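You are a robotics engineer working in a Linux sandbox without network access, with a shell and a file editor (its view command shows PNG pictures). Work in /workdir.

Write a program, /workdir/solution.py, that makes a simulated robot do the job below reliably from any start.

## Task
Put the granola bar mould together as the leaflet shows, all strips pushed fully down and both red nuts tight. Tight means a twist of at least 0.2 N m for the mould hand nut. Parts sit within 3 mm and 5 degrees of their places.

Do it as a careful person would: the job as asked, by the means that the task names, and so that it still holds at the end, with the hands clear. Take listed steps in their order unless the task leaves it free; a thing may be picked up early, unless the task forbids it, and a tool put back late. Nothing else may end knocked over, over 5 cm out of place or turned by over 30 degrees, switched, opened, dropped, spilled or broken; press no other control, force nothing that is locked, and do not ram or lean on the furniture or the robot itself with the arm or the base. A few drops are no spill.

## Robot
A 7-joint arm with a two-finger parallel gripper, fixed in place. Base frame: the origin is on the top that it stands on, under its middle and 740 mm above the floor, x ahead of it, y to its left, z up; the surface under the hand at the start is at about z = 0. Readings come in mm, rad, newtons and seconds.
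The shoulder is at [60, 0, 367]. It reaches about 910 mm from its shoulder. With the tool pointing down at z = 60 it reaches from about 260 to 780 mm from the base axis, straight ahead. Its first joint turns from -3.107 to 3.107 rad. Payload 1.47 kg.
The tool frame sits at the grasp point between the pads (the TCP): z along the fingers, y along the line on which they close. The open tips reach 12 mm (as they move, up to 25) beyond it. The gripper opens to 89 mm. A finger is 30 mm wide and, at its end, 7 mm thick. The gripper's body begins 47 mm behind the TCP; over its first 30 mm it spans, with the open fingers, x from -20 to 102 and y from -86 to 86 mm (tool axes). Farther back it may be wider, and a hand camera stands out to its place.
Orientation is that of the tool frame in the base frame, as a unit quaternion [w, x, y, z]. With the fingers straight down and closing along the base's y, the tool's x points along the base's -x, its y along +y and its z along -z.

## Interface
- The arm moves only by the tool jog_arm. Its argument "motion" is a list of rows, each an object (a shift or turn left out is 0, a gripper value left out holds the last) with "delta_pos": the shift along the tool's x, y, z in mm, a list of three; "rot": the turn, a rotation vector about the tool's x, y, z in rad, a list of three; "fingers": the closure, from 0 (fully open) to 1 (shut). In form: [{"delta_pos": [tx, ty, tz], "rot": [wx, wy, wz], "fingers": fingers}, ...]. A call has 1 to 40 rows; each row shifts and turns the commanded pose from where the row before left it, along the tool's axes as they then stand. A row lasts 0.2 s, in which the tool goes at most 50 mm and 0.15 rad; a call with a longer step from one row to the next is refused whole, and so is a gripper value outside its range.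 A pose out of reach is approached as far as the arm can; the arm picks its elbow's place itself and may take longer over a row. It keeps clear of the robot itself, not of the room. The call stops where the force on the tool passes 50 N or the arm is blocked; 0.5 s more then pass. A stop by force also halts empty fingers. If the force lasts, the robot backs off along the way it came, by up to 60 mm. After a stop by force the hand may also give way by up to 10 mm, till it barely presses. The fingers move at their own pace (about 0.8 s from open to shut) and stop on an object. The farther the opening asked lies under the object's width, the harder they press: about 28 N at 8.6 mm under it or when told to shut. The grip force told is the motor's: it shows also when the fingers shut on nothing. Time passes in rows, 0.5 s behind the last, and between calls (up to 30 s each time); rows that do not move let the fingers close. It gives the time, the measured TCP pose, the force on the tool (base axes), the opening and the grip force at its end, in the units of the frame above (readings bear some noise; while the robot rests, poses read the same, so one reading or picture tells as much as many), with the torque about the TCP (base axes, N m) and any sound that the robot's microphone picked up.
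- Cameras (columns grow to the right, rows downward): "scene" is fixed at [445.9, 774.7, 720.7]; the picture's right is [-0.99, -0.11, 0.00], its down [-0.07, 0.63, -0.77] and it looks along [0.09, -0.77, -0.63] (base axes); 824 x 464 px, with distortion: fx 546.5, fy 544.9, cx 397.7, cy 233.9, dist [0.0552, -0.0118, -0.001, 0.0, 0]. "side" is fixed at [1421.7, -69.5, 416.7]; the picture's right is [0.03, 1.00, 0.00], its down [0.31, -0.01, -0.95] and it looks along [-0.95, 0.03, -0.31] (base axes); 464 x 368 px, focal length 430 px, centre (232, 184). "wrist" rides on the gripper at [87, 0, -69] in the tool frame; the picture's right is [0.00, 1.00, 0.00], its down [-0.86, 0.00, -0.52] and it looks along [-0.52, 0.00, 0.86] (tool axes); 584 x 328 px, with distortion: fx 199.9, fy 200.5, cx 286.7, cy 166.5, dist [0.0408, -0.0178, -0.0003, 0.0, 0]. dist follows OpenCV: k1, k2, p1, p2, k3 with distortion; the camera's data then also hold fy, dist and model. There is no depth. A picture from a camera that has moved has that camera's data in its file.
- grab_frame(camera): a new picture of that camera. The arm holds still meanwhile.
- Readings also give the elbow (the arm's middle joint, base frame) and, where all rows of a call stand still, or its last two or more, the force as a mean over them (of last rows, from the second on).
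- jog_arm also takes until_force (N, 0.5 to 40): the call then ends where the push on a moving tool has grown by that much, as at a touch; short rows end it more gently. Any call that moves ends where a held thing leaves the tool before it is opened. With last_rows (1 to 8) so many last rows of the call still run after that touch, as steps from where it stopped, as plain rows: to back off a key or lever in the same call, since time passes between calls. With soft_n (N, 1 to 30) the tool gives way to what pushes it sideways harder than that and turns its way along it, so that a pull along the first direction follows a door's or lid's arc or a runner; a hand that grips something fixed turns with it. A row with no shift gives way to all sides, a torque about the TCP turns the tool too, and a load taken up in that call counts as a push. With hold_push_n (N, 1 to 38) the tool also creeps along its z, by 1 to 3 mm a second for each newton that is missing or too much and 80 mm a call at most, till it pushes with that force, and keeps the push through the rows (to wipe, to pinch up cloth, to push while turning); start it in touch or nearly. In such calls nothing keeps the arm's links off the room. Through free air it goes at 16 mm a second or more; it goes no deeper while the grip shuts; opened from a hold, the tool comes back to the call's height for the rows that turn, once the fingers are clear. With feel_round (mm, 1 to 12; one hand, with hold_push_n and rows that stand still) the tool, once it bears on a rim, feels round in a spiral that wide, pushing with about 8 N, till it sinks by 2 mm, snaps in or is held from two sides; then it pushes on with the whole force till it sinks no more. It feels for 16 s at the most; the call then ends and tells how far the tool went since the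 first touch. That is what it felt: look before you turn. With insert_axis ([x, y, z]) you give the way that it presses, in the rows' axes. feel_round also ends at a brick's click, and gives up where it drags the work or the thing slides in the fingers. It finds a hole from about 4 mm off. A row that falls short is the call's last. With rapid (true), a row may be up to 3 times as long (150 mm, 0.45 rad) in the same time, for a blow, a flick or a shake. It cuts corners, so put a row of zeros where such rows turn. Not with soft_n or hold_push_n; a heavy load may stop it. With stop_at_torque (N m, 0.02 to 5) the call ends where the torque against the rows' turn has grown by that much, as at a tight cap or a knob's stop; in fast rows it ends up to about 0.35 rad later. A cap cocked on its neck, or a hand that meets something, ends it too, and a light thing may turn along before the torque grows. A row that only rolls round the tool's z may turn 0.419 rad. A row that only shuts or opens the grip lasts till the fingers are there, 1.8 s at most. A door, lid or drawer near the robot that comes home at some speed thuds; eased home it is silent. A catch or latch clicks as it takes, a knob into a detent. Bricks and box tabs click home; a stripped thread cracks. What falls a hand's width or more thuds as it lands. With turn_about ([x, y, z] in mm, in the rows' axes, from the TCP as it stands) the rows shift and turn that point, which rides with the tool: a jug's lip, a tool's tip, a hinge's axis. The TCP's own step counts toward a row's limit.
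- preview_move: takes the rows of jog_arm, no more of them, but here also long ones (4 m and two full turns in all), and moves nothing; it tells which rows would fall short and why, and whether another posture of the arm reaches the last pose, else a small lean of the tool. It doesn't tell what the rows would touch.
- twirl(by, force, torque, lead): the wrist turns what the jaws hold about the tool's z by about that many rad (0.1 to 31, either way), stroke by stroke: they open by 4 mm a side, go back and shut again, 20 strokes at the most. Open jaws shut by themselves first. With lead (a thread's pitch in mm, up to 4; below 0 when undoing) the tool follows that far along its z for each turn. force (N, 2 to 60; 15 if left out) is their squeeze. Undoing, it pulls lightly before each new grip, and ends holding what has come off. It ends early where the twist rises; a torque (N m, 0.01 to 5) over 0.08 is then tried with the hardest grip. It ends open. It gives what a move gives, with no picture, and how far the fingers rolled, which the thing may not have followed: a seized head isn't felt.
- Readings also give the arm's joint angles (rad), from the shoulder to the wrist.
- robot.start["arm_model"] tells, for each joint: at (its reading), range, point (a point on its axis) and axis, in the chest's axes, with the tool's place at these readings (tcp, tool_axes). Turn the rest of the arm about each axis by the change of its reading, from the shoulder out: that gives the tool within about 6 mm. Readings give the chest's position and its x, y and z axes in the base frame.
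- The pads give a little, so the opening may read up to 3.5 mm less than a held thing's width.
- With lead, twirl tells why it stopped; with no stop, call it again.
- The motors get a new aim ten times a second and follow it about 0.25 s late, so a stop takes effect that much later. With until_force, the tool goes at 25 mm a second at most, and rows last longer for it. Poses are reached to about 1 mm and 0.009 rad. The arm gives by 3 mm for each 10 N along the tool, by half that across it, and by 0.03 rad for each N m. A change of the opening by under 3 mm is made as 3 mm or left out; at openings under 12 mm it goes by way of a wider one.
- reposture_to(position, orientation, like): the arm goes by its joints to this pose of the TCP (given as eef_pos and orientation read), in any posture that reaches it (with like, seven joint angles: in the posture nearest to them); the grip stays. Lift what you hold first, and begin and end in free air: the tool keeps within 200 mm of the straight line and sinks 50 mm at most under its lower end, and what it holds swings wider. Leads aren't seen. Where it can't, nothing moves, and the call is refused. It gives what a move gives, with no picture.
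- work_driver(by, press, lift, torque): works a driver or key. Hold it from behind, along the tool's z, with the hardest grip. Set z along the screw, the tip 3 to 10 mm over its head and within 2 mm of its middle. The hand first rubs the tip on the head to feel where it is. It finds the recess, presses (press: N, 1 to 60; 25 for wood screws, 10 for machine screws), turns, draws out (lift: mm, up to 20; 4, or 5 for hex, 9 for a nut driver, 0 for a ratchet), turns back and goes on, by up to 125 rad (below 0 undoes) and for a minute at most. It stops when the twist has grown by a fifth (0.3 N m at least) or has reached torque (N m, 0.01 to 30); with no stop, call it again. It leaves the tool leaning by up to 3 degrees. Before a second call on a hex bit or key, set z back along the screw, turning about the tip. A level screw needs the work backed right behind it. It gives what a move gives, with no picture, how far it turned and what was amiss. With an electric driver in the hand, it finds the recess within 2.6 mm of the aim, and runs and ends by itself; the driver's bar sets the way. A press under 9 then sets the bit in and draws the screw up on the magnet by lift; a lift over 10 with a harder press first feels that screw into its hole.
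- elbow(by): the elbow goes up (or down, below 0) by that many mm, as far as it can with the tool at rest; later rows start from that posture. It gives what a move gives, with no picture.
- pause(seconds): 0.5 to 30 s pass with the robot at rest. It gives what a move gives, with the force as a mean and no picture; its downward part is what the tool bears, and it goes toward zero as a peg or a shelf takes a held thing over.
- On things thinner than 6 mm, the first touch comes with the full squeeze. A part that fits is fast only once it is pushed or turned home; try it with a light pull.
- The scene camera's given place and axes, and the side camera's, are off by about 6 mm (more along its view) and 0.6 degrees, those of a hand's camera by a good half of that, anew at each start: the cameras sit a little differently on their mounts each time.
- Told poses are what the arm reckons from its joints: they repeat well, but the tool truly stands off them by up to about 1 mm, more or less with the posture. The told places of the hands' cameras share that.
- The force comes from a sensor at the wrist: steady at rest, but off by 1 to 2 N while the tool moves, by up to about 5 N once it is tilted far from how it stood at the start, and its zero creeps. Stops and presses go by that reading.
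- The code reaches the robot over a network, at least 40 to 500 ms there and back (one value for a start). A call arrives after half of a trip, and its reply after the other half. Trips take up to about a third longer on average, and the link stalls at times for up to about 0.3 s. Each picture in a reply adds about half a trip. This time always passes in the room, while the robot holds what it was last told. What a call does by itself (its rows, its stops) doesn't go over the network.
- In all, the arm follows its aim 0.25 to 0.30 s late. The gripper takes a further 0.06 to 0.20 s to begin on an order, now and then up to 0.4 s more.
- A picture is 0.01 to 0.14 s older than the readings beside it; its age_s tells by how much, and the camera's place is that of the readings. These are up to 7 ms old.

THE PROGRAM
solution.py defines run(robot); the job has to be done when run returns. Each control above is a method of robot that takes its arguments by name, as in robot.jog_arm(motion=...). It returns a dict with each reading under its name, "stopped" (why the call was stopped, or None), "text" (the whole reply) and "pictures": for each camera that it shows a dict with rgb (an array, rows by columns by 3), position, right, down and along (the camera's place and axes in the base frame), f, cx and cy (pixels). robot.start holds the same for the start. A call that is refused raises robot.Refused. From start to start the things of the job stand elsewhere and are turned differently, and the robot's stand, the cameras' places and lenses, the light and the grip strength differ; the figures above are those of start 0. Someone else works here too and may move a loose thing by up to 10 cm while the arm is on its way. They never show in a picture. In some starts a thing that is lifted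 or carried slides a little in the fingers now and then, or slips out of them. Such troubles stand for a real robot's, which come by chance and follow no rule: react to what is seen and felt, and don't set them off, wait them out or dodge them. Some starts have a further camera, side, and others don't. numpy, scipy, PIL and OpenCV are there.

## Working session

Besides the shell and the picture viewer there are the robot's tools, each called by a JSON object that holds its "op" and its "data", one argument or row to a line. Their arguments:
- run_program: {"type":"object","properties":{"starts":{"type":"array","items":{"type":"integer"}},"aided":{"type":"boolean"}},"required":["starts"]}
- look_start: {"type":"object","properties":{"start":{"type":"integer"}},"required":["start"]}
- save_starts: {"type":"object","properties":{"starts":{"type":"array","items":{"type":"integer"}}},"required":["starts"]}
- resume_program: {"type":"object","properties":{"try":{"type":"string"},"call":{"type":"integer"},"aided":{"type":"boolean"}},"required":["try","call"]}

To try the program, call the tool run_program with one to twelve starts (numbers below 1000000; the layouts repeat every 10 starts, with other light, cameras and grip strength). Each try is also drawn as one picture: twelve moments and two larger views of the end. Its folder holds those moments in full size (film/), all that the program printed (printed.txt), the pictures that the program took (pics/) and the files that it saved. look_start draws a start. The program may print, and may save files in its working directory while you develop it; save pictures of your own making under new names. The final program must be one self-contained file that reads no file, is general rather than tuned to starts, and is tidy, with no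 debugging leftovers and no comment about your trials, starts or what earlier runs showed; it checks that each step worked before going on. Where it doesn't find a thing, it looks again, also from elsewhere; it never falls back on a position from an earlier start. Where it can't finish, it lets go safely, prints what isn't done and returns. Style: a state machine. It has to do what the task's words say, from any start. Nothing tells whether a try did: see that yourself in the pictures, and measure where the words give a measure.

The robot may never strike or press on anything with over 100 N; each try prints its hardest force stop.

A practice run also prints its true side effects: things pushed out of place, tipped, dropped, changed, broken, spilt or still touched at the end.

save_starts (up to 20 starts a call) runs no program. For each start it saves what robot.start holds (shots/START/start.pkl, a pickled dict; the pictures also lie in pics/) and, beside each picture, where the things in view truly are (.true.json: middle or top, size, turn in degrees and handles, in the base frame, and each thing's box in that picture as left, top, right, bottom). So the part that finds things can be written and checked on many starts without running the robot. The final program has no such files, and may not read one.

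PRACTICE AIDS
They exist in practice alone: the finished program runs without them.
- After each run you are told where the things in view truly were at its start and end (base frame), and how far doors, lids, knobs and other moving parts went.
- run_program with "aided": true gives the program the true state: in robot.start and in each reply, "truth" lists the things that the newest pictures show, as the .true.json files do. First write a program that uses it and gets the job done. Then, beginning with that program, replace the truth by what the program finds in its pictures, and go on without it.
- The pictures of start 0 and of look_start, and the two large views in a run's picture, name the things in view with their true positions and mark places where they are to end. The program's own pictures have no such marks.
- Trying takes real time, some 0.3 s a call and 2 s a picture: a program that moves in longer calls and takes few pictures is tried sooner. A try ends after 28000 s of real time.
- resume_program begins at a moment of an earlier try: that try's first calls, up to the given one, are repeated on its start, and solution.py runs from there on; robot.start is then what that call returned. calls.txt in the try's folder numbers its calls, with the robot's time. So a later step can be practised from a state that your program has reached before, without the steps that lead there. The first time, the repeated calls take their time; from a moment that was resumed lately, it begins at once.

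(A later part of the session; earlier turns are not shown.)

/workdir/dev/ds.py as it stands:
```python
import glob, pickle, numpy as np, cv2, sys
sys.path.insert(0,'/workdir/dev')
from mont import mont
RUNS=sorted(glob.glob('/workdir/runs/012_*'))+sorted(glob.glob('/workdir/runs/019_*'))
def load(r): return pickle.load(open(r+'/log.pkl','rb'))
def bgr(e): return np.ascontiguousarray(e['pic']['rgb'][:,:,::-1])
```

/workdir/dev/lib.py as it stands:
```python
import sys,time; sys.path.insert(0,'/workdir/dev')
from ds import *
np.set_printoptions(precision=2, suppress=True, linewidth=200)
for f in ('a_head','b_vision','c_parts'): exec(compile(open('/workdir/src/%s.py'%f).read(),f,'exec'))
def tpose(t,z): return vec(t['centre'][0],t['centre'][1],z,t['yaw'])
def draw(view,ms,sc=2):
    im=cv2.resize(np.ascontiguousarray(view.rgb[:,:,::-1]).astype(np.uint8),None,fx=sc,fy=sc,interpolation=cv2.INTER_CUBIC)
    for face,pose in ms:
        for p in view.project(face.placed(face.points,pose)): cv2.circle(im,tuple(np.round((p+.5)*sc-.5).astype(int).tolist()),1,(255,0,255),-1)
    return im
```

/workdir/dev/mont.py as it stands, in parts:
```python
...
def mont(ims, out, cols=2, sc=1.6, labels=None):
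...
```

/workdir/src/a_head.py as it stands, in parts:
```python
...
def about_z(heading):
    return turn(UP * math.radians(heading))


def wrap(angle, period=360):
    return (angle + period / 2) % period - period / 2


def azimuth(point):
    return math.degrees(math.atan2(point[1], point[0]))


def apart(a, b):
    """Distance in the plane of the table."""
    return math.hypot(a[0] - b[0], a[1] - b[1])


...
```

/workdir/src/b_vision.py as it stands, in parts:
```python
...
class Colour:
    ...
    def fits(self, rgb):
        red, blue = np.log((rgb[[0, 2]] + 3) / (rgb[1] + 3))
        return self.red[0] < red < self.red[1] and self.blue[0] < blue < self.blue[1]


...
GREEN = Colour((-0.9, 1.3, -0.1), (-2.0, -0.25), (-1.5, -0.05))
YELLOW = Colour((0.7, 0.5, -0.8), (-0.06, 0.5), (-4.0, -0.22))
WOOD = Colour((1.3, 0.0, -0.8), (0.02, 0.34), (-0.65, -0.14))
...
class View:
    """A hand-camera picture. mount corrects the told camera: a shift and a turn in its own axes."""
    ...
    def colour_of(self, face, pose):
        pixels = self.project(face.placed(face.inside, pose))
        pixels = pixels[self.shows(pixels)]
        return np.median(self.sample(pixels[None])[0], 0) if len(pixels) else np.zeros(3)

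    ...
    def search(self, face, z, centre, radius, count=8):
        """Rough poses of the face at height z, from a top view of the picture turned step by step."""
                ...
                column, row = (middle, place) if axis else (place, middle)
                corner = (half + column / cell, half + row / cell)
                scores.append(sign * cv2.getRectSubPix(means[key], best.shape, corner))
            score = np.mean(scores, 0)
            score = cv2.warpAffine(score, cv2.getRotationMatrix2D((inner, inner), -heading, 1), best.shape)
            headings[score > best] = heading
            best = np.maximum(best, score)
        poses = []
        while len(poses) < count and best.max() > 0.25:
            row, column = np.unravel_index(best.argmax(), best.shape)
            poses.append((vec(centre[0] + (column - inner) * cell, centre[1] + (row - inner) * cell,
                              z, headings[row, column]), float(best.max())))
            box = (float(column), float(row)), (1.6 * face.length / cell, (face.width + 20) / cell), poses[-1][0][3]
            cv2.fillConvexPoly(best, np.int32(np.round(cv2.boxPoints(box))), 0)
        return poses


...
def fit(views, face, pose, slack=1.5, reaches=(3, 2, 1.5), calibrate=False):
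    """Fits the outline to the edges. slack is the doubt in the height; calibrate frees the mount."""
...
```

```bash
cd /workdir && sed -i 's/(-4.0, -0.22))/(-4.0, -0.15))/; s/best.max() > 0.25/best.max() > 0.3/' src/b_vision.py && cd dev && cat > t4.py <<'E'
from lib import *
cal=pickle.load(open('cal.pkl','rb'))
from collections import defaultdict
D=defaultdict(list); ims=[]; lab=[]
for r in RUNS:
    L=load(r); pose,mount=cal[r]; off=pose[:2]-vec(463.2,-73.9)
    for i,e in enumerate(L):
        if e['tag']!='near': continue
        T=[t for t in e['truth'] if t['name'] in FACES]
        if not T: continue
        t=min(T,key=lambda t:abs((e['R'].T@(vec(*t['centre'])-e['p']))[1])*3+apart(t['centre'],e['p']))
        if t['tilt']>2 or abs(t['foot_top_z'][1]-(37 if 'plate' in t['name'] else FACES[t['name']][1]))>1: continue
        f,z=FACES[t['name']]; v=View(e['pic'],mount)
        ps=v.search(f,z,vec(*t['centre'])+vec(5,-7,0),25,1)
        if not ps: print('none',r[-10:],i,t['name']); ims.append(draw(v,[],1)); lab.append(r[-10:]); continue
        m=fit([v],f,ps[0][0],reaches=(4,2.5,1.5))
        d=about_z(azimuth(e['R'][:,0])).T@(m.pose[:3]-tpose(t,z)[:3])
        row=[*d,0 if f.disc else wrap(m.pose[3]-t['yaw'],180),ps[0][1],m.support[:2].min(),m.support[2:4].min(),m.support[2:4].max(),f.colour.fits(v.colour_of(f,m.pose))]
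        D[t['name']].append(row)
        if abs(d[0])>2 or abs(d[2])>2 or row[4]<.45 or row[5]<.6 or not row[-1]: print(r[-10:],i,t['name'],np.array(row)); ims.append(draw(v,[(f,m.pose)],1)); lab.append(r[-10:]+' %d'%i)
for k in D:
    a=np.array(D[k],float); print(k,len(a),'mean',a.mean(0)[:4],'sd',a.std(0)[:4],'min',a.min(0)[4:])
if ims: mont(ims[:9],'/workdir/v/a.png',3,1,lab)
E
time python3 t4.py
```

```text
19_start11 92 pressing plate [ 0.25  0.58  1.22 -0.35  0.69  0.31  0.83  1.    1.  ]
19_start12 78 bar divider [-0.9  -0.71 -2.07 -0.37  0.78  1.    1.    1.    1.  ]
19_start13 28 long rail [ 2.11  1.01  1.61 -0.3   0.57  0.98  0.    1.    1.  ]
long rail 48 mean [ 0.54 -0.11 -0.01 -0.21] sd [0.68 0.52 0.55 0.21] min [0.55 0.94 0.   1.   1.  ]
end wall 31 mean [-0.17 -0.21 -0.52 -0.15] sd [0.75 0.54 0.46 0.2 ] min [0.56 0.88 0.33 1.   1.  ]
bar divider 58 mean [-0.11 -0.15 -0.55 -0.13] sd [0.59 0.51 0.5  0.18] min [0.71 0.97 1.   1.   1.  ]
pressing plate 21 mean [-0.26  0.31  0.12 -0.1 ] sd [0.59 0.59 0.54 0.29] min [0.52 0.31 0.5  1.   1.  ]
clamp bar 15 mean [-0.2   0.02  0.07 -0.07] sd [0.77 0.63 0.33 0.31] min [0.49 0.93 0.   0.   1.  ]
mould hand nut 32 mean [ 0.61 -0.04  0.4   0.  ] sd [0.57 0.9  0.06 0.  ] min [0.75 0.88 0.88 1.   1.  ]
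real	0m8.074s
user	0m7.516s
sys	0m0.495s
```

```bash
cd /workdir/dev && cat > t5.py <<'E'
from lib import *
cal=pickle.load(open('cal.pkl','rb'))
from collections import defaultdict
D=defaultdict(list); ims=[]; lab=[]
rng=np.random.default_rng(0)
for r in RUNS:
    L=load(r); pose,mount=cal[r]
    for i,e in enumerate(L):
        if e['tag'] not in('above','after'): continue
        T=[t for t in e['truth'] if 'slab' in t['name']]
        if not T or apart(T[0]['centre'],(463,-74))>.1 or T[0]['yaw']!=135: continue
        v=View(e['pic'],mount); p0=pose+rng.normal(size=4)*vec(1,1,0,.3)
        m=fit([v],SLAB,p0,slack=.3,reaches=(3,2,1.5))
        d=about_z(135).T@(m.pose[:3]-pose[:3]); h=round(azimuth(e['R'][:,0])/45)*45
        row=[*d[:2],m.pose[3]-pose[3],*m.support]
        D[e['tag'],h].append(row)
        if abs(d[:2]).max()>1.2 or abs(row[2])>.5: ims.append(draw(v,[(SLAB,m.pose)],1)); lab.append(r[-7:]+' %d '%i+str(np.array(row).round(1)))
for k in D:
    a=np.array(D[k],float); print(k,len(a),'mean',a.mean(0)[:3],'sd',a.std(0)[:3],'max',abs(a[:,:3]).max(0),'support 10%',np.percentile(a[:,3:],10,axis=0),np.median(a[:,3:],0))
print(len(ims))
if ims: mont(ims[::max(1,len(ims)//9)][:9],'/workdir/v/a.png',3,1,lab[::max(1,len(ims)//9)])
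E
time python3 t5.py
```

```text
('above', -45) 90 mean [0.43 0.57 0.2 ] sd [1.36 2.18 1.14] max [ 5.99 11.36  5.83] support 10% [0.1  0.11 0.   0.03] [0.75 0.79 0.   0.45]
('after', -45) 90 mean [0.38 0.03 0.03] sd [0.87 0.8  0.15] max [3.8  4.92 0.98] support 10% [0.37 0.48 0.   0.13] [0.77 0.85 0.   0.58]
('above', 45) 86 mean [-0.12  0.14  0.03] sd [0.26 0.35 0.05] max [1.01 1.3  0.18] support 10% [0.87 0.21 0.87 0.82] [0.92 0.52 0.89 0.87]
('after', 45) 86 mean [-0.09  0.11  0.03] sd [0.26 0.33 0.04] max [1.35 1.22 0.14] support 10% [0.94 0.22 0.87 0.82] [0.97 0.52 0.89 0.87]
('above', 0) 19 mean [ 0.17  0.24 -0.07] sd [1.2  0.94 0.44] max [3.45 3.68 1.94] support 10% [0.42 0.11 0.02 0.05] [0.85 0.18 0.95 0.39]
('after', 0) 18 mean [ 0.08  0.71 -0.12] sd [0.89 1.63 0.35] max [2.28 5.54 1.06] support 10% [0.13 0.11 0.02 0.05] [0.65 0.16 0.55 0.54]
47
real	0m2.850s
user	0m2.728s
sys	0m0.273s
```

View /workdir/v/a.png

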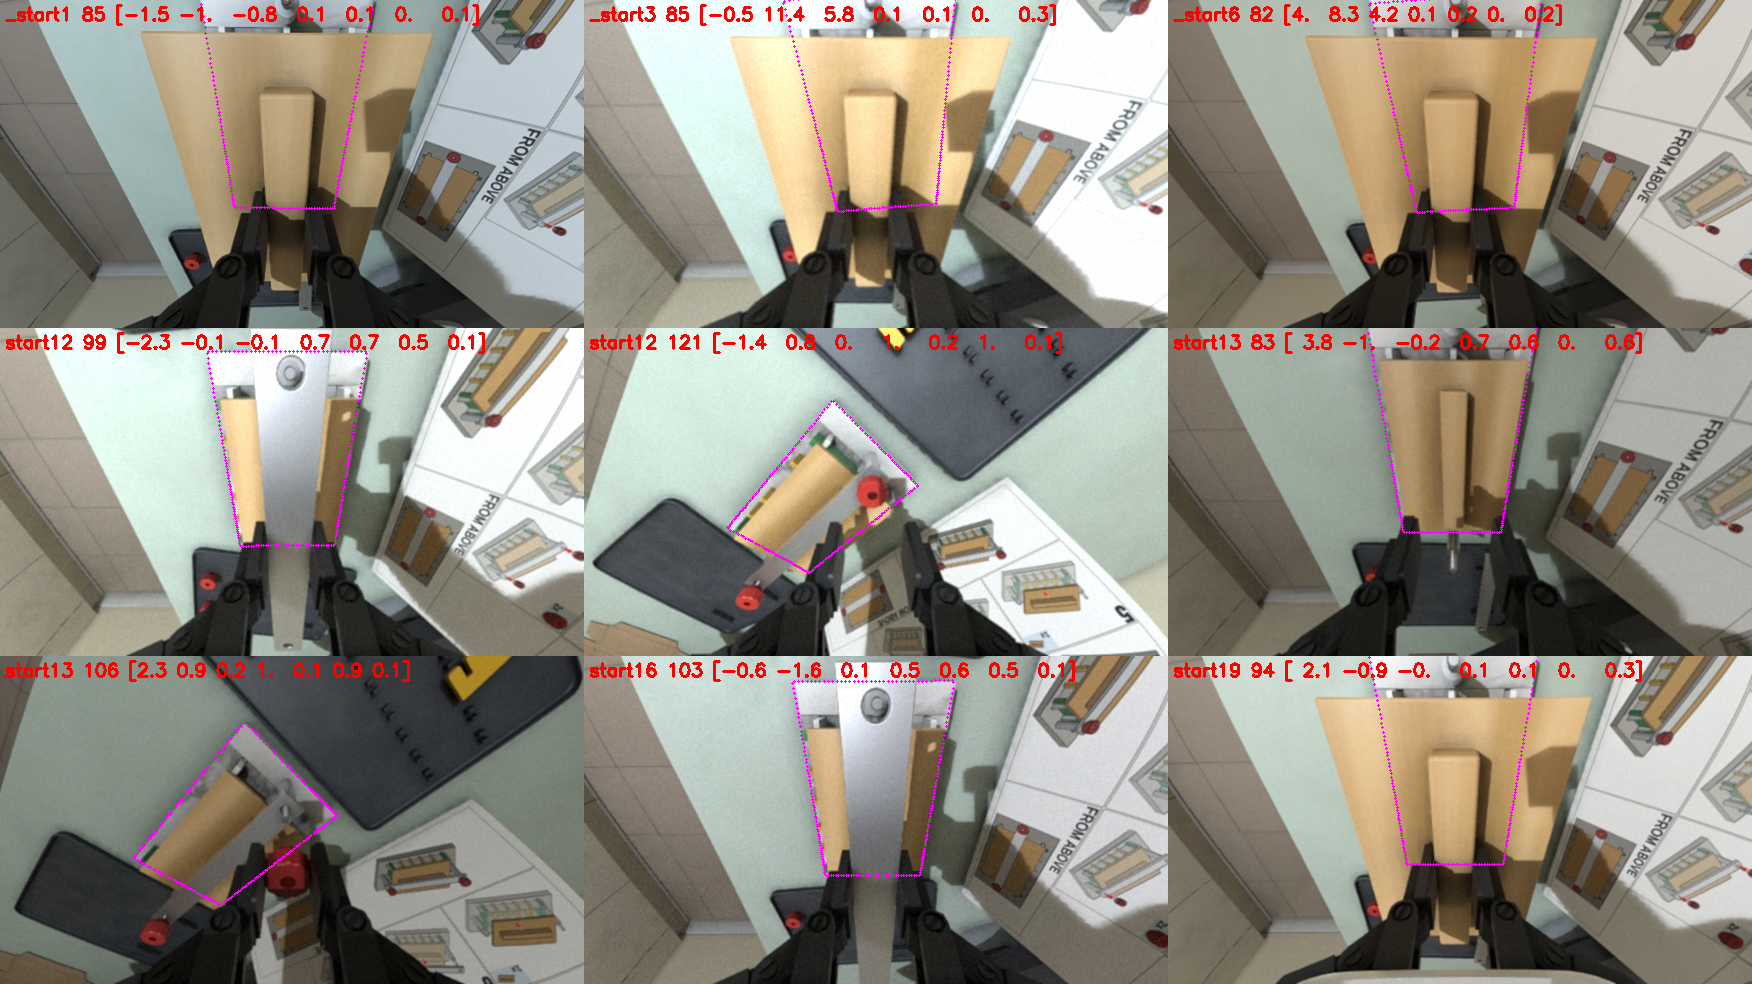

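```bash
cd /workdir && ls runs/01[0-8]_start0/printed.txt; grep -l "roll 3.2" runs/*/printed.txt; f=$(grep -l "roll 3.2" runs/*/printed.txt | tail -1); grep -A4 -B3 "torque" $f | cut -c1-330 | head -30; grep "roll 3.2" $f | cut -c1-110 | head -14
```

```text
runs/010_start0/printed.txt
runs/011_start0/printed.txt
runs/013_start0/printed.txt
runs/014_start0/printed.txt
runs/015_start0/printed.txt
runs/016_start0/printed.txt
runs/017_start0/printed.txt
runs/018_start0/printed.txt
runs/011_start0/printed.txt
roll -3.2 [ 540.6 -150.1  126.1]  F [0.0, -0.1, 0.2] T [0.06, 0.03, -0.01] w 36.0 0.1 t 461.5  
   J [1.688, -1.21, -1.766, 2.002, -1.306, 1.251, -0.946] [143.9, -270.2, 461.0]
grip [ 540.7 -150.1  126.1]  F [0.6, -0.4, 0.1] T [0.09, 0.01, -0.01] w 26.5 28.4 t 462.9  [('mean force', [0.3, -0.32, 0.07])]
roll 3.2 [ 540.2 -150.3  125.3]  F [-1.3, 0.7, 0.6] T [0.13, 0.02, -0.06] w 25.5 27.7 t 465.2 stopped in row 8: the torque grew by the amount asked; the commanded pose is now the measured one [('stopped in row 8', 'the torque grew by the amount asked; the commanded pose is now the measured one')]
   J [1.745, -1.002, -1.908, 2.021, -1.138, 1.061, 1.37] [152.9, -244.2, 509.9]
grip [ 540.5 -151.1  125.6]  F [-0.2, -0.2, 0.4] T [0.06, 0.0, -0.01] w 36.0 0.1 t 466.4  [('mean force', [-0.47, 0.27, 0.34])]
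PIC 10 twirl
[('mould hand nut', [386.0, 3.0, 103.0], 46.0, 0, [93.0, 113.0]), ('mould hand nut', [540.0, -151.0, 97.0], 126.0, 0, [87.0, 107.0]), ('bar mould slab', [463.0, -74.0, 53.0], 135.0, 0, [0.0, 106.0])]
roll 3.2 [386.4   3.6 135.5]  F [-1.5, -0.1, -2.6] T [0.03, 0.03, -0.03] w 26.0 27.8 t 331.3  
roll 3.2 [386.1   2.7 135.5]  F [0.7, -3.6, 0.4] T [-0.05, 0.0, 0.02] w 26.0 28.0 t 340.7  
roll 3.2 [386.5   3.8 137.4]  F [0.1, -0.1, 1.0] T [0.07, 0.01, 0.0] w 0.0 22.6 t 347.9 stopped in row 2: the 
roll 3.2 [ 540.4 -151.6  125. ]  F [1.3, -2.0, 0.1] T [0.02, -0.01, -0.03] w 25.5 27.5 t 379.2  
roll 3.2 [ 540.2 -151.5  125.4]  F [2.6, -3.7, 0.1] T [0.04, 0.01, 0.02] w 26.0 28.2 t 387.3  
roll 3.2 [ 540.6 -150.9  125.3]  F [1.3, -3.2, 0.3] T [0.03, -0.03, 0.0] w 26.0 28.0 t 394.8  
roll 3.2 [ 540.3 -151.6  125.1]  F [0.7, -2.9, 0.4] T [0.03, -0.08, 0.02] w 26.0 27.7 t 402.6  
roll 3.2 [ 540.4 -151.   126. ]  F [1.1, -3.2, 0.4] T [-0.05, 0.0, 0.02] w 26.0 27.6 t 410.7  
roll 3.2 [ 540.5 -151.5  125.2]  F [2.1, -3.0, 0.2] T [-0.07, -0.03, 0.02] w 26.0 27.8 t 418.4  
roll 3.2 [ 540.4 -151.6  125.2]  F [1.6, -3.6, 0.4] T [0.01, -0.06, 0.02] w 26.0 28.1 t 425.9  
roll 3.2 [ 540.6 -151.6  125.2]  F [1.1, -3.3, 0.3] T [0.01, -0.08, 0.0] w 25.5 27.6 t 434.3  
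roll 3.2 [ 540.3 -151.2  125.3]  F [0.8, -3.5, 0.3] T [0.02, -0.01, 0.02] w 26.0 27.9 t 441.8  
roll 3.2 [ 540.1 -151.7  125.3]  F [1.8, -3.5, 0.1] T [0.04, -0.01, 0.01] w 25.5 28.0 t 449.5  
roll 3.2 [ 540.2 -151.7  125.6]  F [2.6, -3.4, 0.0] T [-0.02, -0.03, 0.01] w 25.5 28.0 t 457.5  
```

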